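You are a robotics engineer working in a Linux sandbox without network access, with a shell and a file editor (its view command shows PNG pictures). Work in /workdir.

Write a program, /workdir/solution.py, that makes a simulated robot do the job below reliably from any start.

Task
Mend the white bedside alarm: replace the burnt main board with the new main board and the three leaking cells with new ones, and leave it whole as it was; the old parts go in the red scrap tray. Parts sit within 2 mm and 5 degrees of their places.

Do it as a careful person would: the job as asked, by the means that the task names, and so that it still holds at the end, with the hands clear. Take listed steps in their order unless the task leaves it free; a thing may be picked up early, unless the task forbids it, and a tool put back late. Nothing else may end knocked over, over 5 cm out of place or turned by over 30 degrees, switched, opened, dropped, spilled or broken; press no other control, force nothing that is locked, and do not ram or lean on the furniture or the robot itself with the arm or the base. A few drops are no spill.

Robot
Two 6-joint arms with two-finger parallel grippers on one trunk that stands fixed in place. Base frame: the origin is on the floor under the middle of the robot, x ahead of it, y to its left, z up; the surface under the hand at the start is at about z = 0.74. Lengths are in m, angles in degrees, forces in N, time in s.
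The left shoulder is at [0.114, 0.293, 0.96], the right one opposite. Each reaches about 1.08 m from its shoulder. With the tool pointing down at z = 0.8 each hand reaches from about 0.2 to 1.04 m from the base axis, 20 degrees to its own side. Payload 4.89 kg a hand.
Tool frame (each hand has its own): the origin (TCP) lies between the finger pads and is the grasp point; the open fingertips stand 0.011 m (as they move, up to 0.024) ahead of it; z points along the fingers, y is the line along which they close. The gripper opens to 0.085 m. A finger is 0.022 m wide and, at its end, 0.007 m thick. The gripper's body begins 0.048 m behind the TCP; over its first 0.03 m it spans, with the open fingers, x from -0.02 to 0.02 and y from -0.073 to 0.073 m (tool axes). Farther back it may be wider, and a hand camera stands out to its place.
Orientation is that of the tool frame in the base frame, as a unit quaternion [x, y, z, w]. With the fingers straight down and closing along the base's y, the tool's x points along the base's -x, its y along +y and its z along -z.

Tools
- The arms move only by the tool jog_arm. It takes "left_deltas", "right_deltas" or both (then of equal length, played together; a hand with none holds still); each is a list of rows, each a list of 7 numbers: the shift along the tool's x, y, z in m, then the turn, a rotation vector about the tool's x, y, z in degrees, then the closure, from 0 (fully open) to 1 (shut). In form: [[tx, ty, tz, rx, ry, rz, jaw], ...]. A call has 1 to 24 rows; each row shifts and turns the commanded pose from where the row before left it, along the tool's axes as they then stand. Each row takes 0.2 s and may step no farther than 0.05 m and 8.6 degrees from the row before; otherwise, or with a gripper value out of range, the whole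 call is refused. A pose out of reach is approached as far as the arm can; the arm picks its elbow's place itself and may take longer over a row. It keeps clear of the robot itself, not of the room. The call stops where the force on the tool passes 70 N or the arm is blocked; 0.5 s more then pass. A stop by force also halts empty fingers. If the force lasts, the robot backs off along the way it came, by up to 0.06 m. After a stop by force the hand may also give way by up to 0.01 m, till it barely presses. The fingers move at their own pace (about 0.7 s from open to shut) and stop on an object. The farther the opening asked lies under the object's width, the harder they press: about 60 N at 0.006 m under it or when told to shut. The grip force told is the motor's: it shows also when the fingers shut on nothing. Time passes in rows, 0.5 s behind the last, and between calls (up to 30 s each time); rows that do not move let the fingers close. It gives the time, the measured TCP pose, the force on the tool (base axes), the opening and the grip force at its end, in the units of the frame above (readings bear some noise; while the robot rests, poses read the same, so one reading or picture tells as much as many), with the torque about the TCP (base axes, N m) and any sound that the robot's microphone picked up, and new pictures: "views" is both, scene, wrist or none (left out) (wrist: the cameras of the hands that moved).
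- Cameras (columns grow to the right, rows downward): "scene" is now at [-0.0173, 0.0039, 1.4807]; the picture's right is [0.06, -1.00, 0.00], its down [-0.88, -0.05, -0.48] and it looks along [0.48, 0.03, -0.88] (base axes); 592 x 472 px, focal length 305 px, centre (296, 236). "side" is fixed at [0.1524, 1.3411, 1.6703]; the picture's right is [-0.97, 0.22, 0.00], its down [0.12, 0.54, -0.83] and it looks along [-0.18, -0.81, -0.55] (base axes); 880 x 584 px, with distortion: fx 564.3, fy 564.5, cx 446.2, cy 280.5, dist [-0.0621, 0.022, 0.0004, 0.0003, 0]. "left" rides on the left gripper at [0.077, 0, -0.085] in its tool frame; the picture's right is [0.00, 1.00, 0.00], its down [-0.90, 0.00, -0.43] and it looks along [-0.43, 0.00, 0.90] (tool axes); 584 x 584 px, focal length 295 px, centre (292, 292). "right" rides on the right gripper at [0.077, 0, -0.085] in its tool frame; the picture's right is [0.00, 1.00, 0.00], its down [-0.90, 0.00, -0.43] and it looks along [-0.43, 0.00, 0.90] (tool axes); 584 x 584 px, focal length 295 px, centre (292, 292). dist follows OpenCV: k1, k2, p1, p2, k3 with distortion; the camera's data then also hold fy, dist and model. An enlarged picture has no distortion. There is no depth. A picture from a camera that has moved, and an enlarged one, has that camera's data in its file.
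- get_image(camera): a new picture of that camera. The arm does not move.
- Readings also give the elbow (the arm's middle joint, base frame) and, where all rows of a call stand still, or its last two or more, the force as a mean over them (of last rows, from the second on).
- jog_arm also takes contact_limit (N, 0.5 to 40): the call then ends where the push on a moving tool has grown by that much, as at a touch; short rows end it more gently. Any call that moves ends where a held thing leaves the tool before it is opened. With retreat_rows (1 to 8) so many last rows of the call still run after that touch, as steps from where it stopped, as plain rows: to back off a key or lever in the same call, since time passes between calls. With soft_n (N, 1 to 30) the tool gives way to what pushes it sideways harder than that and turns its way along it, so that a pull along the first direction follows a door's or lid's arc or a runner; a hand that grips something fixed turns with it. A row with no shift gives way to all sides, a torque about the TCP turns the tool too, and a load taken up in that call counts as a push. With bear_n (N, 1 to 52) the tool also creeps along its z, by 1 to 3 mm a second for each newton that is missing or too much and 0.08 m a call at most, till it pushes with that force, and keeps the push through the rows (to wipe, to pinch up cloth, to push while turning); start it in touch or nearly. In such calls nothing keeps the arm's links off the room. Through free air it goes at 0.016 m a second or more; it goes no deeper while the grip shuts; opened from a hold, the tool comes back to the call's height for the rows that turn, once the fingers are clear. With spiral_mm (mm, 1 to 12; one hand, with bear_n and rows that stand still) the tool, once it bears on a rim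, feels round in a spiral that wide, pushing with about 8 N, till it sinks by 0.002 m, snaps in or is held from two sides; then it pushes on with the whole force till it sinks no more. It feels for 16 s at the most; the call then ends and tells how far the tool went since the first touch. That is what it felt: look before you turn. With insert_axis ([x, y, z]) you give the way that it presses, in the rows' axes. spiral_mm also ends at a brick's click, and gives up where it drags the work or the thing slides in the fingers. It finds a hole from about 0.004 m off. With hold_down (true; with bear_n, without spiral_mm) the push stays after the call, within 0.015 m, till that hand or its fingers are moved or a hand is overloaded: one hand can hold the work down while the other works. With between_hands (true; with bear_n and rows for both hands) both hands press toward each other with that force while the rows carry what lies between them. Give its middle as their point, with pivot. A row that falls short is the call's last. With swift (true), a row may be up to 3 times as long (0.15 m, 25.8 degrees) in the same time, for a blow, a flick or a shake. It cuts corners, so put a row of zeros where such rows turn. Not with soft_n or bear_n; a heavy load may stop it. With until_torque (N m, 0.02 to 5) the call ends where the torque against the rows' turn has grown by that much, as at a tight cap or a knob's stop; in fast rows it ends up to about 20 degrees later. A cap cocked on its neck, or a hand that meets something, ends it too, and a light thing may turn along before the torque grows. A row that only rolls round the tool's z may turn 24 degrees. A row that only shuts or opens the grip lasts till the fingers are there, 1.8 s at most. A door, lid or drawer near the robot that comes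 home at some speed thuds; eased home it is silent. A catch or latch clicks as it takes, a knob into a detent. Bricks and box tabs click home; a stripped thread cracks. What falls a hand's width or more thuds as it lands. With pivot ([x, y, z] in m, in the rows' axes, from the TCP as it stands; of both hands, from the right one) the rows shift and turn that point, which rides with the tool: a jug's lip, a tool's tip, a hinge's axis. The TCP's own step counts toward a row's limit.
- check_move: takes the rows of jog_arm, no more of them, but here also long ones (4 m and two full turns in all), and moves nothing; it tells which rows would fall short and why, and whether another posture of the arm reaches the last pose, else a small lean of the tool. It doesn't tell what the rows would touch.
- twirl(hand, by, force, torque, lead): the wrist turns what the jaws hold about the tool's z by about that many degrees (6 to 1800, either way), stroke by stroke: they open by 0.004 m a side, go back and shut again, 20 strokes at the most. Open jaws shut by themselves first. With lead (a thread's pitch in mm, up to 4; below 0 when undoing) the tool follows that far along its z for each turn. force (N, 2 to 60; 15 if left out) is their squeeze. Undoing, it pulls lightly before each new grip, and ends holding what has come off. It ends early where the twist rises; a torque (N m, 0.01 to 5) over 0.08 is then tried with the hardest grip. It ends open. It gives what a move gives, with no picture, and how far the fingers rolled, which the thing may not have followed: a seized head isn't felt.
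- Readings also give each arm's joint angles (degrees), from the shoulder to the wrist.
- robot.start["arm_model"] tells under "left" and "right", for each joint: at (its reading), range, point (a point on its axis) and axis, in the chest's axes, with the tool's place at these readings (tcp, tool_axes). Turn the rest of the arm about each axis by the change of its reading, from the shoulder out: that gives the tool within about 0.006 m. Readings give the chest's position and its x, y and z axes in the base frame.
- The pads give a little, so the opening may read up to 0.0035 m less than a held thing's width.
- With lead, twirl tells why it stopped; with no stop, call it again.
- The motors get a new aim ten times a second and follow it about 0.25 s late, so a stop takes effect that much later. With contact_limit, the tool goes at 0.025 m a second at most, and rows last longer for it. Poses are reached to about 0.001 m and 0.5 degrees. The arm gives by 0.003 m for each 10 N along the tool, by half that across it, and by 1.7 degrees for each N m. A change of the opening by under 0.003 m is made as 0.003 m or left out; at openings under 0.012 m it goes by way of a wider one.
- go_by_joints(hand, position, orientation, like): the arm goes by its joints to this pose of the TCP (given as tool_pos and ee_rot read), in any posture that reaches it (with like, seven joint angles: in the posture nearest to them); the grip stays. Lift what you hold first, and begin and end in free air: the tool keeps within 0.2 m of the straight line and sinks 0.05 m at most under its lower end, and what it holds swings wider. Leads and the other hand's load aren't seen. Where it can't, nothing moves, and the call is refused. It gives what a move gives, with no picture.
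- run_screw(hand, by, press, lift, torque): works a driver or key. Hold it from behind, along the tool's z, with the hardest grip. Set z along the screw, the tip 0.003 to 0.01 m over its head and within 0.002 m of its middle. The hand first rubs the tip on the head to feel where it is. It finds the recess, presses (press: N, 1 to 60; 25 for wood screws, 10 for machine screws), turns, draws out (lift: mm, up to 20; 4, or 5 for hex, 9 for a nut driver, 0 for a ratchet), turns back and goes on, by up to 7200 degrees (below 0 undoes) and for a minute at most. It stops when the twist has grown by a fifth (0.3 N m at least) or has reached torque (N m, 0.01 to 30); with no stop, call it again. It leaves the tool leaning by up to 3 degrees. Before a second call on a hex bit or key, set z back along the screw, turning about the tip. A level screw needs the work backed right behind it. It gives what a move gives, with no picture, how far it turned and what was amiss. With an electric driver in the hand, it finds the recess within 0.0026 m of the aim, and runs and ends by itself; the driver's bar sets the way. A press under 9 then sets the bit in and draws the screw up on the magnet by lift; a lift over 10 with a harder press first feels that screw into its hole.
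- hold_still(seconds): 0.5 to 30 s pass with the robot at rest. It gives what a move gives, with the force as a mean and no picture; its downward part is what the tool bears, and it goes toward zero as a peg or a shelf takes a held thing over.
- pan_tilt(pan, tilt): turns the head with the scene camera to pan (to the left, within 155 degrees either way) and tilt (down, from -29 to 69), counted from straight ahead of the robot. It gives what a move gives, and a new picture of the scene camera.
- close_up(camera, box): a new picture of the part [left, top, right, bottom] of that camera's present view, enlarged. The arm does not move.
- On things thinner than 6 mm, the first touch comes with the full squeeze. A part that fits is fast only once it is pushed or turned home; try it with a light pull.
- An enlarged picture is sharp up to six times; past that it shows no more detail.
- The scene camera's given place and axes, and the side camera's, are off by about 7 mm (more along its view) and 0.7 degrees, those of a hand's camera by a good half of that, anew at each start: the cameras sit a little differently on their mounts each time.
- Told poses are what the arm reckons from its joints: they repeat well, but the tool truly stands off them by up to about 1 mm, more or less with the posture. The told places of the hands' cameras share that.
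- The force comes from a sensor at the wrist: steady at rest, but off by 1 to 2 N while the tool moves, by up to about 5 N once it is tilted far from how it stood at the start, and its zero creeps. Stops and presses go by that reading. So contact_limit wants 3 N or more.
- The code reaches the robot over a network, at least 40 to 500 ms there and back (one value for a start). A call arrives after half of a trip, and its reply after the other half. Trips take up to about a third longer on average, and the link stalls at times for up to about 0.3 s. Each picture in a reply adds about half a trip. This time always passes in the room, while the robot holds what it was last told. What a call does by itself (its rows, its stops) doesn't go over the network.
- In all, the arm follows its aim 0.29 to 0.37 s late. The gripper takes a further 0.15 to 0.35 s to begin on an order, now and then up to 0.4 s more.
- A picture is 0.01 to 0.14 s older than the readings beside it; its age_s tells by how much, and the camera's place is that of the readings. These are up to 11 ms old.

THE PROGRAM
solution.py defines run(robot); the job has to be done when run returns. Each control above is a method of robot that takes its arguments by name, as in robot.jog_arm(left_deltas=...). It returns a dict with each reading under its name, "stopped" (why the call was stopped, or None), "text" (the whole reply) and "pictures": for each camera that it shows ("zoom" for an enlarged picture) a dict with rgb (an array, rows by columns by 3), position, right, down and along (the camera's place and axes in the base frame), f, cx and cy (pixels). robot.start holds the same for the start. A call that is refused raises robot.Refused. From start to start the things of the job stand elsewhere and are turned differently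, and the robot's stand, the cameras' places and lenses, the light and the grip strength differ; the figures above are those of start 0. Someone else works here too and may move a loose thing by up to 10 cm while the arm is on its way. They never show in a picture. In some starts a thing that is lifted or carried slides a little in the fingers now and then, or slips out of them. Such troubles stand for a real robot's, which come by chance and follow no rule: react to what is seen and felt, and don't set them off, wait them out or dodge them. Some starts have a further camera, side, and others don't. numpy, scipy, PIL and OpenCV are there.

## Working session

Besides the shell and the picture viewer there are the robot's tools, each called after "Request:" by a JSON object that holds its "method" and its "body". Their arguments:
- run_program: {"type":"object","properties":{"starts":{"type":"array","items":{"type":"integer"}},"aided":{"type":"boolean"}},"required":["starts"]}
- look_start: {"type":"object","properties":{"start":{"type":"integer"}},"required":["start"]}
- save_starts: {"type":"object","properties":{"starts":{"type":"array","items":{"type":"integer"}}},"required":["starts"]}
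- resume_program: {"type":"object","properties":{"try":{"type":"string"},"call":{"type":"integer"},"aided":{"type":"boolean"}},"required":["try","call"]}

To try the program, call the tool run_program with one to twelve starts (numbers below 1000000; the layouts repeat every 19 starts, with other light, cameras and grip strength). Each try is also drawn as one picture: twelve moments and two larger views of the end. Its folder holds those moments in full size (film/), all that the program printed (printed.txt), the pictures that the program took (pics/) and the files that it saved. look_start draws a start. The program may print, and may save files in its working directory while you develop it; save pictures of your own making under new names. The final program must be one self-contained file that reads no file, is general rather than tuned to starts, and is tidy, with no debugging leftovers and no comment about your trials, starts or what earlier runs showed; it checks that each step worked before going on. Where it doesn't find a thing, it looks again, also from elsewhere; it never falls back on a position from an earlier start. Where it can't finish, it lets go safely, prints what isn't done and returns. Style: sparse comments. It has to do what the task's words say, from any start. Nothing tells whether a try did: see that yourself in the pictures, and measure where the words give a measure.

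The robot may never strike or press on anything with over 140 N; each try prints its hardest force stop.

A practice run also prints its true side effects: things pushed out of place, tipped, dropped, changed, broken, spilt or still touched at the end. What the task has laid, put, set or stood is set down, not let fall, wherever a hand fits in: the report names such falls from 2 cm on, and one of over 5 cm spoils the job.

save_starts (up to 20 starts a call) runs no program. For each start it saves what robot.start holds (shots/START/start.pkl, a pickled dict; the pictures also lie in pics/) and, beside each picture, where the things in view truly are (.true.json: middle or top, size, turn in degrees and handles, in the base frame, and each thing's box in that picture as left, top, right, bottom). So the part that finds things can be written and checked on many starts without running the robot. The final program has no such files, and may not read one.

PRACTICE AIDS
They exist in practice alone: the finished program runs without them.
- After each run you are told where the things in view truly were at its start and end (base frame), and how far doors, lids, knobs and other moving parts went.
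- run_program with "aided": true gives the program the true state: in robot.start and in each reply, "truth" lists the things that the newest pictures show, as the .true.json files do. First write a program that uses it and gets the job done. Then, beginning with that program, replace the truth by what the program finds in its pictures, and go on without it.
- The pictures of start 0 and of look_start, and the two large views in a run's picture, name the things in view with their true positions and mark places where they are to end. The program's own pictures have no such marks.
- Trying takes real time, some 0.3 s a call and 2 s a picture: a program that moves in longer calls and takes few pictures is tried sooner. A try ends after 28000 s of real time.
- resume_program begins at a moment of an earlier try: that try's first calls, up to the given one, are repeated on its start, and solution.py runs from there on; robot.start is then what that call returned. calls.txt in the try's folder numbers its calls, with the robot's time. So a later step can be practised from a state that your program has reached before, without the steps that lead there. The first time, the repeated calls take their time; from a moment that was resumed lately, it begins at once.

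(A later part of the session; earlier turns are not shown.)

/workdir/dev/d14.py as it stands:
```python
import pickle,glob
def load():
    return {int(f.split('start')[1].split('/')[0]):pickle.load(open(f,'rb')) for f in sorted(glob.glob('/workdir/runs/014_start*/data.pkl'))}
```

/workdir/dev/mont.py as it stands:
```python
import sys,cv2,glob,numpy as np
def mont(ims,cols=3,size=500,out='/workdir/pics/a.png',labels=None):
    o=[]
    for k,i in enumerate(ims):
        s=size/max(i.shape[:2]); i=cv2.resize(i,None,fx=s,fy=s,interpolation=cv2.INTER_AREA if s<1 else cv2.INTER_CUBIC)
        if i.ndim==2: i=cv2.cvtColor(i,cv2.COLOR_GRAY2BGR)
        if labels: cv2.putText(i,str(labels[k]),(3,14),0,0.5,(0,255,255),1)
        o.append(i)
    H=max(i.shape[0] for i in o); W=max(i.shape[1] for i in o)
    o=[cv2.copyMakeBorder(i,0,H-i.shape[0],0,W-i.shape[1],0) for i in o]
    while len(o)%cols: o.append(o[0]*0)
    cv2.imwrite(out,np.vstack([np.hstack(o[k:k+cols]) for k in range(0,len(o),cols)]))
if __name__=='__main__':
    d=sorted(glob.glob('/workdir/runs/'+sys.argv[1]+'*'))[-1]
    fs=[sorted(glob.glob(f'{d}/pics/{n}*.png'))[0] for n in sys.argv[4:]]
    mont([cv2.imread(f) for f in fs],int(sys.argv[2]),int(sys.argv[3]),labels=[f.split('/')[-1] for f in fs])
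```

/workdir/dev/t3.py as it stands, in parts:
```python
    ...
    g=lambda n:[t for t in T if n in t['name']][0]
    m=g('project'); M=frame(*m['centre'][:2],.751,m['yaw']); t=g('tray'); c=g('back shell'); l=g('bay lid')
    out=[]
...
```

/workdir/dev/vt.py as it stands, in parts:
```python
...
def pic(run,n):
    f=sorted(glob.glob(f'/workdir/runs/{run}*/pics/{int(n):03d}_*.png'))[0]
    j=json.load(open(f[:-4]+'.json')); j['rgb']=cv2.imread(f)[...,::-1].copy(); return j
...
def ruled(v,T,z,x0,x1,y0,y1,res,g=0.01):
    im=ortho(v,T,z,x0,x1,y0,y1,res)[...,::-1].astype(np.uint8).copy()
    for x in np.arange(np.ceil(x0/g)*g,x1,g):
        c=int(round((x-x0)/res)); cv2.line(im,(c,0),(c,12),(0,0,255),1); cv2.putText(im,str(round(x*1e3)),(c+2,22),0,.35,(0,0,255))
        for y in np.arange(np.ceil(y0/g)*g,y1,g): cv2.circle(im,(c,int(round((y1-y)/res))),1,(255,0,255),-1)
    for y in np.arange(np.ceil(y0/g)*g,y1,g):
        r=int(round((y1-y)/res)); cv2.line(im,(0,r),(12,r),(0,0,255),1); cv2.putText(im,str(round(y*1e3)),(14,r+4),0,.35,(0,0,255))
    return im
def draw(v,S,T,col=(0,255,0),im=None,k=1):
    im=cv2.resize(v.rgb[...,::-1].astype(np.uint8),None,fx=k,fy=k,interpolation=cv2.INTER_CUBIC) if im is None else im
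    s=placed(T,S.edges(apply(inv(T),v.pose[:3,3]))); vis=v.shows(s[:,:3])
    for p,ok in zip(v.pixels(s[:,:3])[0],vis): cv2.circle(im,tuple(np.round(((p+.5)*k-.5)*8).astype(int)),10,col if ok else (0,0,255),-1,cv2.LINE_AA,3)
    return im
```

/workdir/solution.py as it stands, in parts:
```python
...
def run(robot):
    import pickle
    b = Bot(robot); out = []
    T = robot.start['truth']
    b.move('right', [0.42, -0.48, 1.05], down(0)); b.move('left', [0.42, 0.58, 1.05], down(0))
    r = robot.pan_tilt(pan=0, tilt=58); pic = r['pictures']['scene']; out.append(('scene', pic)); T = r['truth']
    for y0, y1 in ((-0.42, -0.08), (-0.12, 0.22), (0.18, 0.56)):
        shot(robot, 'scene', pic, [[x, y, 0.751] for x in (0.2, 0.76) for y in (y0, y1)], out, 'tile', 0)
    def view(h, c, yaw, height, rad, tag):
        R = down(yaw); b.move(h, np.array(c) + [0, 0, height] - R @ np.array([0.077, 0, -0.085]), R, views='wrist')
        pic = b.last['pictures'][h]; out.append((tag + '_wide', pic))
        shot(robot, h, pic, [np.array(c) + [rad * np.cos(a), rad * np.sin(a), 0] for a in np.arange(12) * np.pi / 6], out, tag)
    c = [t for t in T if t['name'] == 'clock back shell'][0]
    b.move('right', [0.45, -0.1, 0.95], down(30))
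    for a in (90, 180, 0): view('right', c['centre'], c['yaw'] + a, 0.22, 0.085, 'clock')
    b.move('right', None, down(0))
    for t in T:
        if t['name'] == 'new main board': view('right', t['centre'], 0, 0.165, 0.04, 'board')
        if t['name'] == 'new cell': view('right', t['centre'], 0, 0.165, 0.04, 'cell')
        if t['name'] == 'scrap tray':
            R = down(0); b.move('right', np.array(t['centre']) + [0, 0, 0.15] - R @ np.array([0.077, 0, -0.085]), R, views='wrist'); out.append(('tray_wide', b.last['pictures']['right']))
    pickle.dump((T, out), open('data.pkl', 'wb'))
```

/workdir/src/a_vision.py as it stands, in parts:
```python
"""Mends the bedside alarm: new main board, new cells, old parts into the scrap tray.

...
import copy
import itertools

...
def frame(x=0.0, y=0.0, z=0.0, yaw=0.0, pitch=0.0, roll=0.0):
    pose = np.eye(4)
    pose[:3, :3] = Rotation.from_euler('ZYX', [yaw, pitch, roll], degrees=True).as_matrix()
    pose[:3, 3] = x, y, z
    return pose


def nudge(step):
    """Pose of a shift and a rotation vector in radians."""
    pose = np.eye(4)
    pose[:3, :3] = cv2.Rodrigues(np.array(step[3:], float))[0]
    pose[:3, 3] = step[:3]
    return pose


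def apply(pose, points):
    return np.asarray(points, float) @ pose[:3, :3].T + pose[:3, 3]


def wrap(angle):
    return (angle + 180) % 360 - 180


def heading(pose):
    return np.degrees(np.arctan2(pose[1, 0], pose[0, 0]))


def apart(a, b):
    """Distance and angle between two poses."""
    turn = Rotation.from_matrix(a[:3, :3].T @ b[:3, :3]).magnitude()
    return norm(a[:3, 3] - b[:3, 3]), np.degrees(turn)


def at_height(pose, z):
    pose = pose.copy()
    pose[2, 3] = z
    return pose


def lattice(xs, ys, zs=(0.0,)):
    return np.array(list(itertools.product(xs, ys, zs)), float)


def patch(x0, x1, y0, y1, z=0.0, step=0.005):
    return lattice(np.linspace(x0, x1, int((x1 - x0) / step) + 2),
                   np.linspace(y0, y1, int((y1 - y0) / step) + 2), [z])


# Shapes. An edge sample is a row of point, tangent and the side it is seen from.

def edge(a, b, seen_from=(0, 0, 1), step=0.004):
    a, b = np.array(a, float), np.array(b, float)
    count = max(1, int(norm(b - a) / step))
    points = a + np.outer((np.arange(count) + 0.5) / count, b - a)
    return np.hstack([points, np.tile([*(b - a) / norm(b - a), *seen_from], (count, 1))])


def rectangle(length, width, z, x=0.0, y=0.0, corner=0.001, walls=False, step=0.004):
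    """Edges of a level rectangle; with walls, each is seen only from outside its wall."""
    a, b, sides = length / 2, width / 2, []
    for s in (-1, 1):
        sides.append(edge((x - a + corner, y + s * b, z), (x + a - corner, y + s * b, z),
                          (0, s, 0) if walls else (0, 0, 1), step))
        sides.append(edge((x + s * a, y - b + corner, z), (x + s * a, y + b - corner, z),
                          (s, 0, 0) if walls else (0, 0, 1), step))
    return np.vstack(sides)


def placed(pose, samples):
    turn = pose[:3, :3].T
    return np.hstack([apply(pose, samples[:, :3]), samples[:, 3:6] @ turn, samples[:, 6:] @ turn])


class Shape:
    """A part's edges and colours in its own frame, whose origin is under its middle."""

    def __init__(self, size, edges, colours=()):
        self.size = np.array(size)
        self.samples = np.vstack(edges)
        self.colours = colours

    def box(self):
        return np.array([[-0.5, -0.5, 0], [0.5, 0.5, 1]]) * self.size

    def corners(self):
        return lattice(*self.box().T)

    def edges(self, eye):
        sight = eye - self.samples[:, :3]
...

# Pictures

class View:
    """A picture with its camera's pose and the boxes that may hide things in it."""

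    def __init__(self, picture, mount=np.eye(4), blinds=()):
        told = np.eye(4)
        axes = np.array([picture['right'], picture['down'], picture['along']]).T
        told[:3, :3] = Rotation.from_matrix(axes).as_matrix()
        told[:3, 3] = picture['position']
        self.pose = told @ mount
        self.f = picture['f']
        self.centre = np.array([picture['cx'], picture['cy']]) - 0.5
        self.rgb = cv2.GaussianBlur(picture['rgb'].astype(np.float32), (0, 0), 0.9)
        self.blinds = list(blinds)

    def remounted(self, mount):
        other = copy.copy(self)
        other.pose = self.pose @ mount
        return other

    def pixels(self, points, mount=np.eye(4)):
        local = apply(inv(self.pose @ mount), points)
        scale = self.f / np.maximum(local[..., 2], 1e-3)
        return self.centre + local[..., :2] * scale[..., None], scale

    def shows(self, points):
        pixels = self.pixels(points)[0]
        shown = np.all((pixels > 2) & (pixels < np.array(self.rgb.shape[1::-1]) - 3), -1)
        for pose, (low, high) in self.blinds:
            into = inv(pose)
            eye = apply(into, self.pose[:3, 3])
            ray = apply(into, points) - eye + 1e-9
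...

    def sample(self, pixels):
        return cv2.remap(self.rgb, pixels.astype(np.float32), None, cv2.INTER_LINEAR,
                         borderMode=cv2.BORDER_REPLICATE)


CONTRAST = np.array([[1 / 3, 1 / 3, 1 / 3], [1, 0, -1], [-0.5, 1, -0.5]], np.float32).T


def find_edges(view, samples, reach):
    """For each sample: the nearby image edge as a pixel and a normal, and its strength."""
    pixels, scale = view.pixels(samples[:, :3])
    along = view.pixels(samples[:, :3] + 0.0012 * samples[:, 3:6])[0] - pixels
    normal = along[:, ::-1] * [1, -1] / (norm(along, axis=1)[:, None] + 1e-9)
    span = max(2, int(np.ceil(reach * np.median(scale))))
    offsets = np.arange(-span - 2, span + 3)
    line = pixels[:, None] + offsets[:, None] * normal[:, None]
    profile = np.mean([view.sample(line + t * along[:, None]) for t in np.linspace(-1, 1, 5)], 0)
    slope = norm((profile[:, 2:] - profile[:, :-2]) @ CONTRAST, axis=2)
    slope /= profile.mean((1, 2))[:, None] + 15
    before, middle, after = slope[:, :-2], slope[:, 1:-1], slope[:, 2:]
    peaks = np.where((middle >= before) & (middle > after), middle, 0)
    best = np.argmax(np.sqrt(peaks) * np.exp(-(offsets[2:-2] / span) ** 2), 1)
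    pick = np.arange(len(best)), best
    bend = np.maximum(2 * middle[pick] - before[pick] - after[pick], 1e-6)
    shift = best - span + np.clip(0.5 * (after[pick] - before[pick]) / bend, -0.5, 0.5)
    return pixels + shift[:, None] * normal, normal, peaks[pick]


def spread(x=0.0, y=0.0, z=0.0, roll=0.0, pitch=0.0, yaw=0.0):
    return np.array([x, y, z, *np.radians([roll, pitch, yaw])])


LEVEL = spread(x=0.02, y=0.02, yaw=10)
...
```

```bash
cd /workdir && python3 - <<'E'
s=open('/workdir/src/a_vision.py').read()
a=s.index("# Shapes."); b=s.index("# Pictures")
shapes='''# Shapes. An edge sample is a row of point, tangent and the side it is seen from.

def edge(a, b, seen_from=(0, 0, 1), step=0.004):
    a, b = np.array(a, float), np.array(b, float)
    count = max(1, int(norm(b - a) / step))
    points = a + np.outer((np.arange(count) + 0.5) / count, b - a)
    return np.hstack([points, np.tile([*(b - a) / norm(b - a), *seen_from], (count, 1))])


def rectangle(length, width, z, x=0.0, y=0.0, corner=0.001, walls=False, step=0.004):
    """Edges of a level rectangle; with walls, each is seen only from outside its wall."""
    a, b, sides = length / 2, width / 2, []
    for s in (-1, 1):
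        sides.append(edge((x - a + corner, y + s * b, z), (x + a - corner, y + s * b, z),
                          (0, s, 0) if walls else (0, 0, 1), step))
        sides.append(edge((x + s * a, y - b + corner, z), (x + s * a, y + b - corner, z),
                          (s, 0, 0) if walls else (0, 0, 1), step))
    return np.vstack(sides)


def placed(pose, samples):
    turn = pose[:3, :3].T
    return np.hstack([apply(pose, samples[:, :3]), samples[:, 3:6] @ turn, samples[:, 6:] @ turn])


def border(length, width, z, step=0.01):
    return rectangle(length, width, z, step=step)[:, :3]


class Shape:
    """A part's edges and colours in its own frame, whose origin is under its middle."""

    def __init__(self, size, edges, colours):
        self.box = np.array([[-0.5, -0.5, 0], [0.5, 0.5, 1]]) * size
        self.samples = np.vstack(edges)
        self.colours = colours

    def edges(self, eye):
        sight = eye - self.samples[:, :3]
        facing = np.sum(sight * self.samples[:, 6:], 1) / norm(sight, axis=1)
        return self.samples[facing > 0.08]


class Cylinder:
    """A cell, with the origin in its middle and x pointing to its minus end."""

    RADIUS, MINUS, BAND, PLUS = 0.00525, 0.0217, -0.0107, -0.0212

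    def __init__(self, colours):
        self.box = np.array([[-1], [1]]) * [0.02225, self.RADIUS, self.RADIUS]
        self.colours = colours

    def edges(self, eye):
        middle = np.arctan2(eye[2], eye[1])
        half = np.arccos(min(1.0, self.RADIUS / norm(eye[1:])))
        out = []
        for angle in (middle - half, middle + half):
            y, z = self.RADIUS * np.cos(angle), self.RADIUS * np.sin(angle)
            out.append(edge((self.PLUS + 0.001, y, z), (self.MINUS - 0.001, y, z), step=0.0025))
        for x, count in ((self.MINUS, 5), (self.BAND, 7), (self.PLUS, 3)):
            for angle in middle + np.linspace(-0.6, 0.6, count):
                c, s = np.cos(angle), np.sin(angle)
                out.append([[x, self.RADIUS * c, self.RADIUS * s, 0, -s, c, 0, c, s]])
        return np.vstack(out)


# The clock lies on its face; its x runs from the grille to the far end, its y to the snooze bar.
SHELL_SEAT = frame(z=0.010)
LID_SEAT = frame(0.014, 0, 0.026)
BOARD_SEAT = frame(-0.0224, 0, 0.011)
CELL_SEATS = [frame(x, 0, 0.033, yaw=-90) for x in (0.038, 0.014, -0.010)]
MAT_THICKNESS = 0.011

SHELL_EDGES = np.vstack(
    [rectangle(0.15, 0.07, 0.016)]
    + [edge((x, -0.014, 0.016), (x, 0.014, 0.016), step=0.009)
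       for slot in range(6) for x in -0.06125 + 0.00436 * slot + np.array([-0.001, 0.001])])
MARK_EDGES = np.vstack(
    [edge((x - 0.003, y, 0.016), (x + 0.003, y, 0.016), step=0.003)
     for x in (0.038, 0.014, -0.010) for y in (-0.00985, -0.00855)])
LID_EDGES = np.vstack([rectangle(0.075, 0.055, 0.015), rectangle(0.075, 0.055, 0, walls=True)])
CASE_FOOT = rectangle(0.15, 0.07, 0, walls=True, step=0.008)
BOARD_EDGES = np.vstack([rectangle(0.046, 0.034, 0.0016, corner=0.002, step=0.0025),
                         rectangle(0.0215, 0.0039, 0.005, y=-0.0129, step=0.003)])
BOARD_PATCH = border(0.040, 0.028, 0.0016, 0.005)
CELL_BODY = patch(-0.008, 0.019, -0.003, 0.003, 0, 0.004)


def housing(z):
    return [('plain', border(0.142, 0.062, z)), ('ground', border(0.17, 0.09, 0))]


CLOSED_CLOCK = Shape((0.15, 0.07, 0.041), [placed(SHELL_SEAT, SHELL_EDGES), CASE_FOOT,
                                           placed(LID_SEAT, LID_EDGES)], housing(0.026))
OPEN_BAY = Shape((0.15, 0.07, 0.038), [placed(SHELL_SEAT, SHELL_EDGES), CASE_FOOT], housing(0.026))
CASE = Shape((0.15, 0.07, 0.016),
             [rectangle(0.15, 0.07, 0.016), rectangle(0.1468, 0.0668, 0.016, step=0.008),
              rectangle(0.125, 0.05, 0.0058), edge((-0.027, 0.039, 0.011), (0.027, 0.039, 0.011))],
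             housing(0.016))
SHELL = Shape((0.15, 0.07, 0.028), [SHELL_EDGES, MARK_EDGES], housing(0.016))
LID = Shape((0.075, 0.055, 0.015), [LID_EDGES],
            [('plain', border(0.065, 0.045, 0.015)), ('ground', border(0.095, 0.075, 0))])
NEW_BOARD = Shape((0.046, 0.034, 0.010), [BOARD_EDGES], [('green', BOARD_PATCH)])
OLD_BOARD = Shape((0.046, 0.034, 0.010), [BOARD_EDGES], [('olive', BOARD_PATCH)])
NEW_CELL = Cylinder([('blue', CELL_BODY), ('pale', patch(-0.019, -0.014, -0.002, 0.002, 0, 0.002))])
OLD_CELL = Cylinder([('warm', CELL_BODY)])
TRAY = Shape((0.17, 0.12, 0.026), [rectangle(0.17, 0.12, 0.024, corner=0.012, step=0.008)],
             [('red', border(0.16, 0.11, 0.024)), ('ground', border(0.19, 0.14, 0.024))])
MAT = Shape((0.64, 0.32, 0), [rectangle(0.638, 0.318, 0, step=0.02)],
            [('mat', border(0.62, 0.30, 0, 0.03)), ('plain', border(0.66, 0.34, 0, 0.03))])


'''
s=s[:a]+shapes+s[b:]
s=s.replace('''        self.blinds = list(blinds)
''','''        self.blinds = list(blinds)
        tints = tint(self.rgb[::6, ::6]).reshape(-1, 2)
        on_mat = np.abs(tints[:, 1] - tints[:, 0] - 0.52) < 0.3
        self.cast = np.median(tints[on_mat], 0) - MAT_TINT if on_mat.mean() > 0.08 else np.zeros(2)
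''')
s=s.replace('''# Pictures

''','''# Pictures

MAT_TINT = np.array([-0.31, 0.14])
CONTRAST = np.array([[1 / 3, 1 / 3, 1 / 3], [1, 0, -1], [-0.5, 1, -0.5]], np.float32).T


def tint(rgb):
    """Red and blue against green, in logarithms."""
    logs = np.log(rgb + 8)
    return logs[..., [0, 2]] - logs[..., 1:2]


def colour_shares(tints):
    """How far each pixel is of each colour, from 0 to 1."""
    def ramp(value, low, high):
        return np.clip((value - low) / (high - low), 0, 1)

    r, b = tints[..., 0], tints[..., 1]
    blue = ramp(b, 0.28, 0.48)
    green = ramp(-r, 0.02, 0.15) * ramp(-b, 0.05, 0.2)
    red = ramp(r, 0.25, 0.45)
    cool = ramp(b - r, 0.18, 0.34)
    return {'blue': blue, 'green': green, 'red': red,
            'mat': cool * (1 - blue) * (1 - green),
            'plain': (1 - cool) * (1 - red) * (1 - green),
            'pale': 1 - cool,
            'ground': (1 - red) * (0.7 + 0.3 * cool),
            'olive': (1 - cool) * (1 - red) * (1 - green),
            'warm': ramp(r - b, 0.2, 0.45)}


''')
s=s.replace('''CONTRAST = np.array([[1 / 3, 1 / 3, 1 / 3], [1, 0, -1], [-0.5, 1, -0.5]], np.float32).T


def find_edges''','''def find_edges''')
s+='''

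class Plan:
    """The pictures redrawn from straight above, for one height."""

    def __init__(self, views, xs, ys, z):
        points = np.dstack([*np.meshgrid(xs, ys, indexing='ij'), np.full((len(xs), len(ys)), z)])
        self.known = np.zeros(points.shape[:2], bool)
        rgb = np.zeros(points.shape, np.float32)
        tints = np.zeros((*self.known.shape, 2), np.float32)
        for view in views:
            pixels, scale = view.pixels(points)
            fresh = view.shows(points) & ~self.known
            if fresh.any():
                rgb[fresh] = view.sample(pixels, 0.4 * (xs[1] - xs[0]) * np.median(scale[fresh]))[fresh]
                tints[fresh] = tint(rgb[fresh]) - view.cast
                self.known |= fresh
        self.colours = colour_shares(tints)
        dx, dy = np.gradient(rgb @ CONTRAST, axis=(0, 1))
        power = np.sum(dx * dx + dy * dy, 2) + (0.04 * (rgb.mean(2) + 15)) ** 2
        self.grain = np.sum(dx * dx - dy * dy, 2) / power, np.sum(2 * dx * dy, 2) / power
        self.known = cv2.erode(self.known.astype(np.uint8), np.ones((3, 3))) > 0
        self.layers = {}

    def layer(self, key):
        """Evidence for a colour, or for edges whose normal lies at key * 10 degrees."""
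        if key not in self.layers:
            if isinstance(key, str):
                values = self.colours[key]
            else:
                angle = np.radians(20 * key)
                values = np.maximum(self.grain[0] * np.cos(angle) + self.grain[1] * np.sin(angle), 0)
            self.layers[key] = np.where(self.known, values, 0.4).astype(np.float32)
        return self.layers[key]


def search(shape, views, guess, radius, turn=180, avoid=()):
    """The best level pose of a shape within a radius and a turn of a guess, and its score."""
    extent = norm(shape.box[1, :2])
    cell = np.clip(radius / 60, 0.0008, max(0.0016, extent / 40))
    pad, half = int(1.5 * extent / cell) + 3, int(radius / cell)
    ticks = np.arange(-half - pad, half + pad + 1) * cell
    xs, ys, side = guess[0, 3] + ticks, guess[1, 3] + ticks, 2 * half + 1
    plans = {}

    def evidence(points, keys):
        total = np.zeros((side, side), np.float32)
        for (x, y, z), key in zip(points, keys):
            level = round(z / 0.002)
            if level not in plans:
                plans[level] = Plan(views, xs, ys, guess[2, 3] + 0.002 * level)
            i, j = pad + round(x / cell), pad + round(y / cell)
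            total += plans[level].layer(key)[i:i + side, j:j + side]
        return total / len(points)

    grid = np.dstack(np.meshgrid(xs[pad:-pad], ys[pad:-pad], indexing='ij'))
    allowed = np.ones((side, side), bool)
    for pose, distance in avoid:
        allowed &= norm(grid - pose[:2, 3], axis=2) > distance
    samples = shape.edges(np.array([0, 0, 10.0]))
    samples = samples[np.linspace(0, len(samples) - 1, min(90, len(samples))).astype(int)]
    step = np.degrees(1.5 * cell / extent)
    best = 0.0, guess
    for yaw in heading(guess) + np.linspace(-turn, turn, 2 * int(turn / step) + 3):
        turned = placed(frame(yaw=yaw), samples)
        normals = np.degrees(np.arctan2(turned[:, 3], -turned[:, 4]))
        score = evidence(turned[:, :3], np.round(normals / 10).astype(int) % 18) * allowed
        for name, points in shape.colours:
            score *= evidence(apply(frame(yaw=yaw), points), [name] * len(points))
        i, j = np.unravel_index(np.argmax(score), score.shape)
        if score[i, j] > best[0]:
            best = score[i, j], frame(*grid[i, j], guess[2, 3], yaw)
    return best[1], best[0]
'''
s=s.replace('''    def sample(self, pixels):
        return cv2.remap(self.rgb, pixels''','''    def sample(self, pixels, blur=0.0):
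        rgb = cv2.GaussianBlur(self.rgb, (0, 0), blur) if blur > 0.7 else self.rgb
        return cv2.remap(rgb, pixels''')
open('/workdir/src/a_vision.py','w').write(s)
E
cat > dev/t4.py <<'E'
from vt import *
from d14 import load
import time
D=load()
for k,(T,o) in D.items():
    vs=[View(p) for t,p in o if t=='tile']
    g=lambda n:[t for t in T if n in t['name']]
    def rep(n,P,s,t0,tt):
        tt=min(tt,key=lambda t:norm(np.array(t.get('centre') or t['top'])[:2]-P[:2,3])) if tt else None
        print('  ',n,round(float(s),2),'%.1fs'%(time.time()-t0),*(((P[:2,3]-(tt.get('centre') or tt['top'])[:2])*1e3).round(0),round(wrap(heading(P)-tt['yaw']))) if tt else (P[:2,3].round(3),round(heading(P))))
    print(k)
    t0=time.time(); M,s=search(MAT,vs,frame(.5,.1,.751,-90),.25,90); rep('mat',M,s,t0,g('project'))
    for n,S,z,tt in (('clock',CLOSED_CLOCK,0,g('back shell')),('tray',TRAY,0,g('tray')),('board',NEW_BOARD,.008,g('new main'))):
        t0=time.time(); P,s=search(S,vs,M@frame(z=z),.33); rep(n,P,s,t0,tt)
    av=[]
    for i in range(4):
        t0=time.time(); P,s=search(NEW_CELL,vs,M@frame(z=.003),.48,avoid=av); rep('cell',P,s,t0,g('new cell')); av.append((P,.009))
E
cd dev && python3 t4.py
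```

```text
1
   mat 0.46 0.4s [0.417 0.129] -90
   clock 0.76 1.1s [ 2. -7.] -1
   tray 0.8 0.6s [-3. -2.] 0
   board 0.88 0.6s [ 1. -3.] 0
   cell 0.65 1.2s [1. 3.] 92
   cell 0.58 1.1s [ 4. -8.] -88
   cell 0.53 1.0s [-7.  6.] -97
   cell 0.48 1.1s [ 4. -4.] -86
12
   mat 0.65 0.4s [0.417 0.088] -91
   clock 0.81 1.1s [-5.  5.] 0
   tray 0.91 0.6s [-7.  5.] 1
   board 0.82 0.6s [-4.  4.] 0
   cell 0.73 1.1s [9. 3.] 80
   cell 0.72 1.2s [-3.  5.] -94
   cell 0.47 1.2s [-2.  5.] -91
   cell 0.43 1.1s [-1. -1.] -95
14
   mat 0.68 0.4s [0.417 0.2  ] -90
   clock 0.66 1.1s [ 1. 26.] 2
   tray 0.8 0.6s [-1. 21.] 0
   board 0.89 0.7s [-0. 21.] 0
   cell 0.67 1.2s [ 0. 20.] -93
   cell 0.61 1.3s [ 2. 24.] -91
   cell 0.52 1.3s [-2. 25.] -89
   cell 0.48 1.2s [ 5. 34.] 91
2
   mat 0.75 0.4s [0.417 0.067] -90
   clock 0.75 1.1s [ 4. -8.] -1
   tray 0.83 0.6s [-1. -9.] 0
   board 0.83 0.7s [ 3. -9.] 0
   cell 0.69 1.2s [ 6. -9.] -91
   cell 0.66 1.2s [ 6. -8.] -92
   cell 0.63 1.3s [-6.  2.] 92
   cell 0.61 1.2s [ 2. -6.] -88
3
   mat 0.7 0.4s [0.508 0.071] -96
   clock 0.74 1.2s [-4. 12.] 0
   tray 0.79 0.7s [-10.  17.] 0
   board 0.89 0.7s [-6. 14.] 0
   cell 0.72 1.2s [-2. 14.] -86
   cell 0.71 1.2s [-3. 14.] -89
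   cell 0.62 1.1s [-4. 16.] -90
   cell 0.22 1.2s [ 4. 20.] -119
7
   mat 0.69 0.4s [0.421 0.117] -89
   clock 0.68 1.1s [ 4. -5.] 0
   tray 0.78 0.6s [ 3. -5.] -179
   board 0.8 0.7s [ 4. -7.] 1
   cell 0.73 1.1s [ 1. -7.] -90
   cell 0.7 1.1s [ 3. -6.] -95
   cell 0.68 1.1s [ 2. -5.] -89
   cell 0.65 1.1s [  1. -18.] 90
```

```bash
cd /workdir && python3 - <<'E'
s=open('/workdir/src/a_vision.py').read()
s=s.replace("turn=180, avoid=()):","turn=180):")
s=s.replace('''    grid = np.dstack(np.meshgrid(xs[pad:-pad], ys[pad:-pad], indexing='ij'))
    allowed = np.ones((side, side), bool)
    for pose, distance in avoid:
        allowed &= norm(grid - pose[:2, 3], axis=2) > distance
''','')
s=s.replace(" % 18) * allowed"," % 18)")
s=s.replace("frame(*grid[i, j], guess[2, 3], yaw)","frame(xs[pad + i], ys[pad + j], guess[2, 3], yaw)")
s=s.replace('''def at_height(pose, z):
    pose = pose.copy()
    pose[2, 3] = z
    return pose
''','''def raised(pose, by):
    return frame(z=by) @ pose


def at_height(pose, z):
    return raised(pose, z - pose[2, 3])


def levelled(pose):
    return frame(*pose[:3, 3], heading(pose))


def inside(pose, box, points, margin=0.0):
    """Which points lie over or under a box."""
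    local = apply(inv(levelled(pose)), points)[..., :2]
    return np.all((local > box[0, :2] - margin) & (local < box[1, :2] + margin), -1)
''')
s=s.replace('''    def remounted(self, mount):
        other = copy.copy(self)
        other.pose = self.pose @ mount
        return other
''','''    def remounted(self, mount):
        other = copy.copy(self)
        other.pose = self.pose @ mount
        return other

    def without(self, blinds):
        other = copy.copy(self)
        other.blinds = self.blinds + blinds
        return other
''')
s=s.replace('''    def __init__(self, picture, mount=np.eye(4), blinds=()):
        told = np.eye(4)
        axes = np.array([picture['right'], picture['down'], picture['along']]).T
        told[:3, :3] = Rotation.from_matrix(axes).as_matrix()
        told[:3, 3] = picture['position']
        self.pose = told @ mount
''','''    def __init__(self, picture, blinds=()):
        self.pose = np.eye(4)
        axes = np.array([picture['right'], picture['down'], picture['along']]).T
        self.pose[:3, :3] = Rotation.from_matrix(axes).as_matrix()
        self.pose[:3, 3] = picture['position']
''')
s=s.replace('''    def sample(self, pixels''','''    def window(self, points):
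        """The part of the picture that holds these points, as left, top, right, bottom."""
        pixels, size = self.pixels(points)[0], np.array(self.rgb.shape[1::-1])
        low = np.clip(pixels.min(0), 0, size - 50)
        return [int(v) for v in (*low, *np.clip(pixels.max(0), low + 50, size))]

    def sample(self, pixels''')
s+='''

def with_plus_end_right(view, pose):
    """Turns a new cell's pose so that the end with the red crosses is its plus end."""
    band = patch(Cylinder.PLUS + 0.001, Cylinder.BAND - 0.001, -0.004, 0.004, 0.003, 0.0005)

    def redness(candidate):
        tints = tint(view.sample(view.pixels(apply(candidate, band))[0][None])[0]) - view.cast
        return np.percentile(tints[:, 0] - np.maximum(tints[:, 1], 0), 95)

    best = max(pose, pose @ frame(Cylinder.MINUS + Cylinder.BAND, yaw=180), key=redness)
    return best if redness(best) > 0.25 else None
'''
open('/workdir/src/a_vision.py','w').write(s)
E
cat > src/b_robot.py <<'E'


# The robot

class Trouble(Exception):
    """A step did not work out."""


class Slipped(Trouble):
    """The held part has left the fingers."""


WIDE = 0.0855
GIVE = 0.0003
POINTING_DOWN = frame(roll=180)


def fingertip(width):
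    """How far the fingertips stand ahead of the TCP at this opening."""
    swing = np.sin(np.radians(-5.4)) + width / 0.1143
    return 0.011 + 0.05715 * (np.sqrt(1 - swing ** 2) - np.cos(np.radians(40.6)))


def grip_at(x, y, z, width, yaw=0.0, lean=0.0, along=0.0):
    """Tool pose that puts a point of the fingertips' line, this far along it, at x, y, z."""
    return frame(x, y, z, yaw, lean) @ POINTING_DOWN @ frame(-along, 0, -fingertip(width))


class Link:
    """The robot with its latest readings and the sounds heard."""

    def __init__(self, robot):
        self.robot, self.last, self.heard = robot, robot.start, ''

    def call(self, tool, **arguments):
        try:
            reply = getattr(self.robot, tool)(**arguments)
        except self.robot.Refused as refusal:
            raise Trouble(f'{tool} was refused: {refusal}')
        if 'left_tool_pos' in reply:
            self.last = reply
        self.heard += ' '.join(line for line in reply['text'].splitlines() if 'heard' in line)
        return reply

    def close_up(self, camera, box):
        return self.call('close_up', camera=camera, box=box)['pictures']['zoom']


class Arm:
    """Joint angles for a tool pose, from the robot's arm model."""

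    ELBOW_LIMIT, ROLL_LIMIT = 159, 170

    def __init__(self, start, name):
        model, joints = start['arm_model'][name], [0, 1, 3, 4, 5, 6]
        chest = np.eye(4)
        chest[:3, :3], chest[:3, 3] = np.transpose(start['chest axes']), start['chest position']
        self.home = np.radians(model['at'])[joints]
        self.points = apply(chest, model['point'])[joints]
        self.axes = (model['axis'] @ chest[:3, :3].T)[joints]
        self.tool = np.eye(4)
        self.tool[:3, :3], self.tool[:3, 3] = np.transpose(model['tool_axes']), model['tcp']
        self.tool = chest @ self.tool
        self.sense = np.sign(self.axes[5] @ self.tool[:3, 2])

    def solve(self, goal):
        angles = self.home.copy()
        angles[5] -= self.sense * np.radians(wrap(heading(goal) - heading(self.tool)))
        for _ in range(40):
            chain, points, axes = np.eye(4), [], []
            for point, axis, turn in zip(self.points, self.axes, angles - self.home):
                points.append(apply(chain, point))
                axes.append(chain[:3, :3] @ axis)
                chain = chain @ nudge([*point, *axis * turn]) @ nudge([*-point, 0, 0, 0])
            tool = chain @ self.tool
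            twist = cv2.Rodrigues(goal[:3, :3] @ tool[:3, :3].T)[0].ravel()
            error = np.concatenate([goal[:3, 3] - tool[:3, 3], 0.3 * twist])
            if norm(error) < 0.001:
                return wrap(np.degrees(angles))
            slopes = np.hstack([np.cross(axes, tool[:3, 3] - points), 0.3 * np.array(axes)]).T
            step = np.linalg.solve(slopes.T @ slopes + 1e-5 * np.eye(6), slopes.T @ error)
            angles += step * min(1, 0.35 / np.abs(step).max())
        return None

    def reaches(self, goal, margin=0):
        angles = self.solve(goal)
        return (angles is not None and 25 + margin < angles[2] < self.ELBOW_LIMIT - margin
                and abs(angles[5]) < self.ROLL_LIMIT - margin)

    def roll(self, goal):
        """How far the wrist is turned from its middle, counted like the heading."""
        angles = self.solve(goal)
        if angles is None:
            raise Trouble('a place is out of reach')
        return -self.sense * angles[5]

    def within_roll(self, goal):
        roll = self.roll(goal)
        return goal @ frame(yaw=roll - np.clip(roll, -self.ROLL_LIMIT, self.ROLL_LIMIT))


class Hand:
    def __init__(self, link, name, rest):
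        self.link, self.name, self.rest = link, name, rest
        self.arm = Arm(link.robot.start, name)
        self.opening = WIDE
        self.bias = 0.0
        self.part = self.held = None
        self.lens = View(link.robot.start['pictures'][name])
        self.camera, self.mount = inv(self.pose) @ self.lens.pose, np.eye(4)

    def reading(self, what):
        return self.link.last[f'{self.name}_{what}']

    @property
    def pose(self):
        pose = frame(*self.reading('tool_pos'))
        pose[:3, :3] = Rotation.from_quat(self.reading('ee_rot')).as_matrix()
        return raised(pose, self.bias)

    @property
    def width(self):
        return self.reading('gripper_width')

    @property
    def push(self):
        return self.reading('force')[2]

    def blinds(self):
        """Boxes around the gripper and what it holds."""
        inner, tip = self.width / 2, fingertip(self.width)
        boxes = [[(-0.039, -0.039, -0.2), (0.039, 0.039, -0.05)],
                 [(0.02, -0.02, -0.12), (0.06, 0.02, -0.08)]]
        for side in (-1, 1):
            boxes += [[(-0.012, side * inner, tip - 0.04), (0.012, side * (inner + 0.009), tip)],
                      [(-0.015, side * (inner + 0.005), -0.03), (0.015, side * (inner + 0.022), tip - 0.01)],
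                      [(-0.021, side * (inner + 0.002), -0.1), (0.021, side * 0.077, tip - 0.036)]]
        blinds = [(self.pose, np.array(box)) for box in boxes]
        return blinds + ([(self.pose @ self.held, 1.05 * self.part.shape.box)] if self.part else [])

    def photo(self, points=None):
        """A picture of the hand's camera, enlarged to these points if there are any."""
        if points is None:
            picture = self.link.call('get_image', camera=self.name)['pictures'][self.name]
        else:
            self.lens.pose = self.pose @ self.camera @ self.mount
            picture = self.link.close_up(self.name, self.lens.window(points))
        view = View(picture, self.blinds())
        view.pose = raised(view.pose, self.bias) @ self.mount
        return view

    def jog(self, rows, **options):
        jaw = float(np.clip(1 - self.opening / WIDE, 0, 1))
        rows = [[*map(float, row), jaw] for row in rows]
        stopped = self.link.call('jog_arm', **{self.name + '_deltas': rows}, **options)['stopped']
        if self.part and ('left the tool' in (stopped or '') or self.width < self.part.width - 0.005):
            self.part.pose = self.pose @ self.held
            part, self.part = self.part, None
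            raise Slipped(f'the {part.name} slipped')
        return stopped

    def rows(self, start, goal, step):
        """Rows along the straight line, turning the way that the wrist has room for."""
        spin = wrap(heading(goal) - heading(start))
        spin += 360 * round((self.arm.roll(goal) - self.arm.roll(start) - spin) / 360)
        rest = Rotation.from_matrix((inv(start) @ frame(yaw=-spin) @ goal)[:3, :3]).as_rotvec()
        shift = goal[:3, 3] - start[:3, 3]
        count = int(max(norm(shift) / step, (abs(spin) + np.degrees(norm(rest))) / 8)) + 1
        rows, before = [], start
        for t in np.arange(1, count + 1) / count:
            pose = frame(yaw=t * spin) @ start @ nudge([0, 0, 0, *t * rest])
            pose[:3, 3] = start[:3, 3] + t * shift
            row, before = inv(before) @ pose, pose
            rows.append([*row[:3, 3], *Rotation.from_matrix(row[:3, :3]).as_rotvec(degrees=True)])
        return rows

    def play(self, goal, step, **options):
        rows = self.rows(self.pose, goal, step)
        for first in range(0, len(rows), 24):
            stopped = self.jog(rows[first:first + 24], **options)
            if stopped:
                return stopped
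        return None

    def move(self, goal, step=0.04, within=0.002):
        """Moves through free air until the hand is there."""
        for _ in range(4):
            distance, angle = apart(self.pose, goal)
            if distance < within and angle < max(0.25, 400 * within):
                return
            stopped = self.play(goal, step)
            if stopped:
                raise Trouble(f'the {self.name} hand was stopped: {stopped}')
        distance, angle = apart(self.pose, goal)
        if distance > 0.003 or angle > 1.5:
            raise Trouble(f'the {self.name} hand fell short')

    def lower(self, goal, force=4.0):
        """Goes gently to a pose or to the first touch; gives the height that is left."""
        self.play(goal, 0.004, contact_limit=force)
        return self.pose[2, 3] - goal[2, 3]

    def shift(self, up):
        """Shifts the aim up or down, whatever the load, and waits for a steady force."""
        self.jog([[*self.pose[2, :3] * up, 0, 0, 0], [0] * 6, [0] * 6])

    def unload(self, zero):
        for _ in range(4):
            if abs(self.push - zero) < 2.5:
                return
            self.shift(np.clip(GIVE * (self.push - zero), -0.012, 0.012))

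    def set_opening(self, width):
        if width != self.opening:
            self.opening = width
            self.jog([[0] * 6])

    def squeeze(self, width):
        """Shuts the fingers hard on something this wide; tells whether it is there."""
        self.set_opening(max(0.0, width - 0.011))
        return width - 0.0037 < self.width < width + 0.002
E
cat > src/c_job.py <<'E'


# The job

class Grip:
    """A way to take a part: the tool's pose in the part's frame and the widths."""

    def __init__(self, pose, width, opening):
        self.pose, self.width, self.opening = pose, width, opening


class Part:
    """A thing on the table.

    rest: height of its origin over what it lies on; carry: that height when it is carried;
    room: the half length and width that it and the fingers need on the mat.
    """

    def __init__(self, name, shape, grips=(), rest=0.0, carry=0.036, room=(0.04, 0.04)):
        self.name, self.shape, self.grips = name, shape, grips
        self.rest, self.carry, self.room = rest, carry, room
        self.pose = self.width = None
        self.loose = False

    def outline(self, margin=0.0):
        box = self.shape.box + np.array([[-1], [1]]) * [margin, margin, 0]
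        return apply(self.pose, lattice(*box.T))


def grips_across(z, width, opening, places):
    return [Grip(grip_at(x, 0, z, width), width, opening) for x in places]


CELL_GRIPS = (grips_across(-0.0043, 0.0105, 0.017, [0])
              + [Grip(grip_at(0, y, -0.004, 0.0445, yaw=90), 0.0445, 0.053) for y in (0.0075, -0.0075)]
              + grips_across(-0.0043, 0.0105, 0.015, [0.016, -0.016, 0.026, -0.026]))
BOARD_GRIPS = grips_across(-0.0025, 0.034, 0.043, [0, 0.01, -0.01])
LID_GRIPS = grips_across(0.004, 0.055, 0.07, [0, 0.02, -0.02])
SHELL_GRIPS = grips_across(0.0072, 0.07, WIDE, [0, 0.03, -0.03])
CLOCK_GRIPS = grips_across(0.004, 0.07, WIDE, [0.044, -0.044])

# While the left hand holds the grille end, the right one leans away from it.
CELL_PULL = Grip(frame(roll=-10) @ CELL_GRIPS[0].pose, 0.0105, 0.016)
BOARD_PULL = Grip(grip_at(0.003, 0, -0.002, 0.034, lean=12), 0.034, 0.042)
SHELL_PULL = Grip(grip_at(-0.055, 0, 0.0072, 0.07, lean=27, along=0.011), 0.07, WIDE)
HOLD = grip_at(-0.053, 0, 0.013, 0.07, lean=-60)
# Case and shell are flush, so only a corner of the fingertips can take the case alone.
PINCH = grip_at(-0.0724, 0, 0.0108, 0.07, yaw=180, lean=27, along=-0.011)
LEFT_HAND_ROOM = np.array([[-0.21, -0.09, 0], [-0.03, 0.09, 0]])
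HOLD_PRELOAD = 0.008

LYING = spread(0.01, 0.01, 0.01, 15, 15, 10)
LYING_CELL = spread(0.01, 0.01, 0.01, 0, 15, 10)
IN_HAND = spread(0.005, 0.0005, 0.002, 0.5, 8, 1)
MOUNT_ERROR = spread(0.005, 0.005, 0.005, 0.6, 0.6, 0.6)
MATCH, GOOD_FIT = 0.25, 0.6


class Repair:
    def __init__(self, robot):
        self.link = Link(robot)
        self.left = Hand(self.link, 'left', frame(0.42, 0.58, 1.05, 180) @ POINTING_DOWN)
        self.right = Hand(self.link, 'right', frame(0.42, -0.45, 1.05, 180) @ POINTING_DOWN)
        self.floor = 0.74 + MAT_THICKNESS
        self.clock = Part('clock', CLOSED_CLOCK, CLOCK_GRIPS, carry=0.005, room=(0.085, 0.055))
        self.tray = Part('scrap tray', TRAY)
        self.lid = Part('lid', LID, LID_GRIPS, carry=0.044, room=(0.05, 0.055))
        self.shell = Part('back shell', SHELL, SHELL_GRIPS, room=(0.09, 0.06))
        self.old_board = Part('burnt board', OLD_BOARD, BOARD_GRIPS)
        self.new_board = Part('new board', NEW_BOARD, BOARD_GRIPS, rest=0.002)
        self.old_cells, self.new_cells = (
            [Part(f'{age} cell {n}', shape, CELL_GRIPS, Cylinder.RADIUS, 0.0495) for n in (1, 2, 3)]
            for age, shape in (('old', OLD_CELL), ('new', NEW_CELL)))
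        self.parts = [self.clock, self.tray, self.lid, self.shell, self.old_board,
                      self.new_board, *self.old_cells, *self.new_cells]
        self.mat = self.scene = self.bare_mat = None
        self.scene_mount = self.clock_moved = np.eye(4)
        self.lookalikes = []
        self.left_at = None
        self.tray_used = []

    # Moving about

    def travel(self, hand, goal):
        """Lifts the hand clear, then takes it straight to a pose."""
        if hand.part:
            short = self.floor + hand.part.carry - (hand.pose @ hand.held)[2, 3]
        else:
            short = self.floor + 0.075 - hand.pose[2, 3]
        if short > 0.002:
            hand.move(raised(hand.pose, short), 0.015)
        hand.move(hand.arm.within_roll(goal))

    def over(self, goal):
        """The pose from which an empty hand looks at a grip and goes down to it."""
        return at_height(goal, max(goal[2, 3] + 0.055, self.floor + 0.078))

    def carrying(self, pose):
        """The right hand's pose that has its part over this pose, at carrying height."""
        return at_height(pose, self.floor + self.right.part.carry) @ inv(self.right.held)

    def left_away(self):
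        left = self.left
        if self.left_at == 'hold':
            left.shift(HOLD_PRELOAD)
        self.left_at = None
        left.set_opening(WIDE)
        self.travel(left, left.rest)

    def right_aside(self):
        spot = self.clock.pose[:3, 3] + [0, -0.3, 0.13]
        if self.right.pose[1, 3] > spot[1] + 0.02:
            self.travel(self.right, frame(*spot, heading(self.clock.pose)) @ POINTING_DOWN)

    # Finding things

    def others(self, part):
        return [other for other in self.parts if other.loose and other is not part]

    def scene_views(self, centre, size):
        """Enlarged pictures of the head camera that cover a stretch of the table."""
        views, count = [], int(np.ceil(size[1] / 0.36))
        behind = [(self.mat, np.array([[-1, 0.22, -0.02], [1, 0.5, 0.5]]))]
        for n in range(count):
            ys = centre[1] + size[1] * (np.array([n, n + 1]) / count - 0.5)
            corners = lattice(centre[0] + np.array([-0.5, 0.5]) * size[0], ys, [self.floor])
            picture = self.link.close_up('scene', self.scene.window(corners))
            views.append(View(picture, behind).remounted(self.scene_mount))
        return views

    def match(self, part, views, guess, radius, heights):
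        """Takes the best match in these pictures as the part's pose, if it is good enough."""
        taken = [(other.pose, 1.1 * other.shape.box) for other in self.others(part)
                 if type(other.shape) is type(part.shape) and other.room == part.room
                 or {other, part} == {self.clock, self.shell}]
        views = [view.without(taken + self.lookalikes) for view in views]
        turn = 60 if part in (self.clock, self.tray) and part.loose else 180
        pose, score = max((search(part.shape, views, at_height(guess, self.floor + z), radius, turn)
                           for z in heights), key=lambda found: found[1])
        if score > MATCH:
            part.pose, part.loose = pose, True
        return score > MATCH

    def survey(self):
        for hand in (self.right, self.left):
            self.travel(hand, hand.rest)
        for pan, tilt in ((0, 58), (20, 50), (-20, 50)):
            self.scene = View(self.link.call('pan_tilt', pan=pan, tilt=tilt)['pictures']['scene'])
            self.mat, score = search(MAT, [self.scene], frame(0.5, 0.1, self.floor, -90), 0.3, 60)
            if score > 0.15:
                break
        else:
            raise Trouble('the work mat is not to be seen')
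        views = self.scene_views(self.mat[:2, 3], (0.48, 1.04))
        for part, z in ((self.clock, 0), (self.tray, 0), (self.new_board, 0.008),
                        *((cell, 0.003) for cell in self.new_cells)):
            if not self.match(part, views, self.mat, 0.5 if part in self.new_cells else 0.36, [z]):
                part.pose = self.mat
                self.find(self.right, part, 2)
        self.calibrate(self.right)
        seen = search(CLOSED_CLOCK, views, self.clock.pose, 0.05, 6)[0]
        error = frame(*(self.clock.pose - seen)[:2, 3])
        self.scene_mount = inv(self.scene.pose) @ error @ self.scene.pose
        self.scene = self.scene.remounted(self.scene_mount)
        self.mat = at_height(error @ self.mat, self.floor)
        for part in self.others(self.clock):
            part.pose = error @ part.pose
        xs, ys = (self.mat[i, 3] + np.arange(-0.4, 0.4, 0.002) for i in (0, 1))
        plan = Plan([view.remounted(self.scene_mount) for view in views], xs, ys, self.floor)
        self.bare_mat = np.array([xs[0], ys[0]]), plan.layer('mat')
        self.travel(self.right, self.right.rest)
        self.calibrate(self.left)
        self.left_away()

    def find(self, hand, part, effort):
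        """Looks for a part that is not where it was, from ever farther off."""
        heights = [part.rest]
        if part not in (self.clock, self.tray):
            heights = part.rest + np.array([0, -MAT_THICKNESS, 0.01, 0.028])
        last = levelled(part.pose)
        if effort == 0 and self.match(part, [hand.photo()], last, 0.13, heights):
            return
        if hand is self.right:
            self.left_away()
        if effort <= 1:
            if not hand.part:
                self.travel(hand, frame(*last[:2, 3], self.floor + 0.2, heading(hand.pose)) @ POINTING_DOWN)
            if self.match(part, [hand.photo()], last, 0.2, heights):
                return
        aside = frame(y=-0.2) @ hand.pose
        self.travel(hand, aside if hand.part else hand.rest)
        if effort <= 2:
            views = self.scene_views(self.mat[:2, 3], (0.48, 1.04))
            if (self.match(part, views, last, 0.15, heights)
                    or self.match(part, views, at_height(frame(*self.mat[:2, 3], 0, heading(last)), 0), 0.5, heights[:1])):
                return
        for x in () if hand.part else (0.35, 0.1, -0.15):
            spot = self.mat @ frame(x, -0.03)
            self.travel(hand, frame(*spot[:2, 3], self.floor + 0.2, 180) @ POINTING_DOWN)
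            if self.match(part, [hand.photo()], frame(*spot[:2, 3], 0, heading(last)), 0.22, heights):
                return
        raise Trouble(f'the {part.name} is not to be found')

    def spot(self, hand, part):
        """Measures a part that is near its last pose; gives the picture if it is there."""
        view = hand.photo(part.outline(0.014))
        if self.left_at and hand is self.right:
            view = view.without(self.left.blinds())
        near = (0.015, 10) if part in (self.clock, self.tray) else (0.018, 30)
        pose, score = search(part.shape, [view], levelled(part.pose), *near)
        if score > MATCH and part.shape is NEW_CELL:
            pose, match = with_plus_end_right(view, pose), pose
            if pose is None:
                self.lookalikes.append((match, 1.2 * NEW_CELL.box))
                return None
        if score > MATCH and part is self.clock:
            pose, share, _ = fit(part.shape, [view], pose, reach=0.0012)
            score *= share > GOOD_FIT
        if score <= MATCH:
            return None
        part.pose = pose
        return view

    def locate(self, hand, part, standpoint):
        """Looks at a part from a standpoint that goes with its pose, until the two agree."""
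        effort = 0
        for _ in range(8):
            before = part.pose
            self.travel(hand, standpoint(before))
            view = self.spot(hand, part)
            if view is None:
                self.find(hand, part, effort)
                effort += 1
            elif apart(levelled(before), part.pose)[0] < 0.012 and apart(before, part.pose)[1] < 40:
                return view
        raise Trouble(f'the {part.name} cannot be made out')

    def calibrate(self, hand):
        """Feels the clock's height and works out from four pictures how the camera sits."""
        clock = self.clock

        def standpoint(turn, x, y, height):
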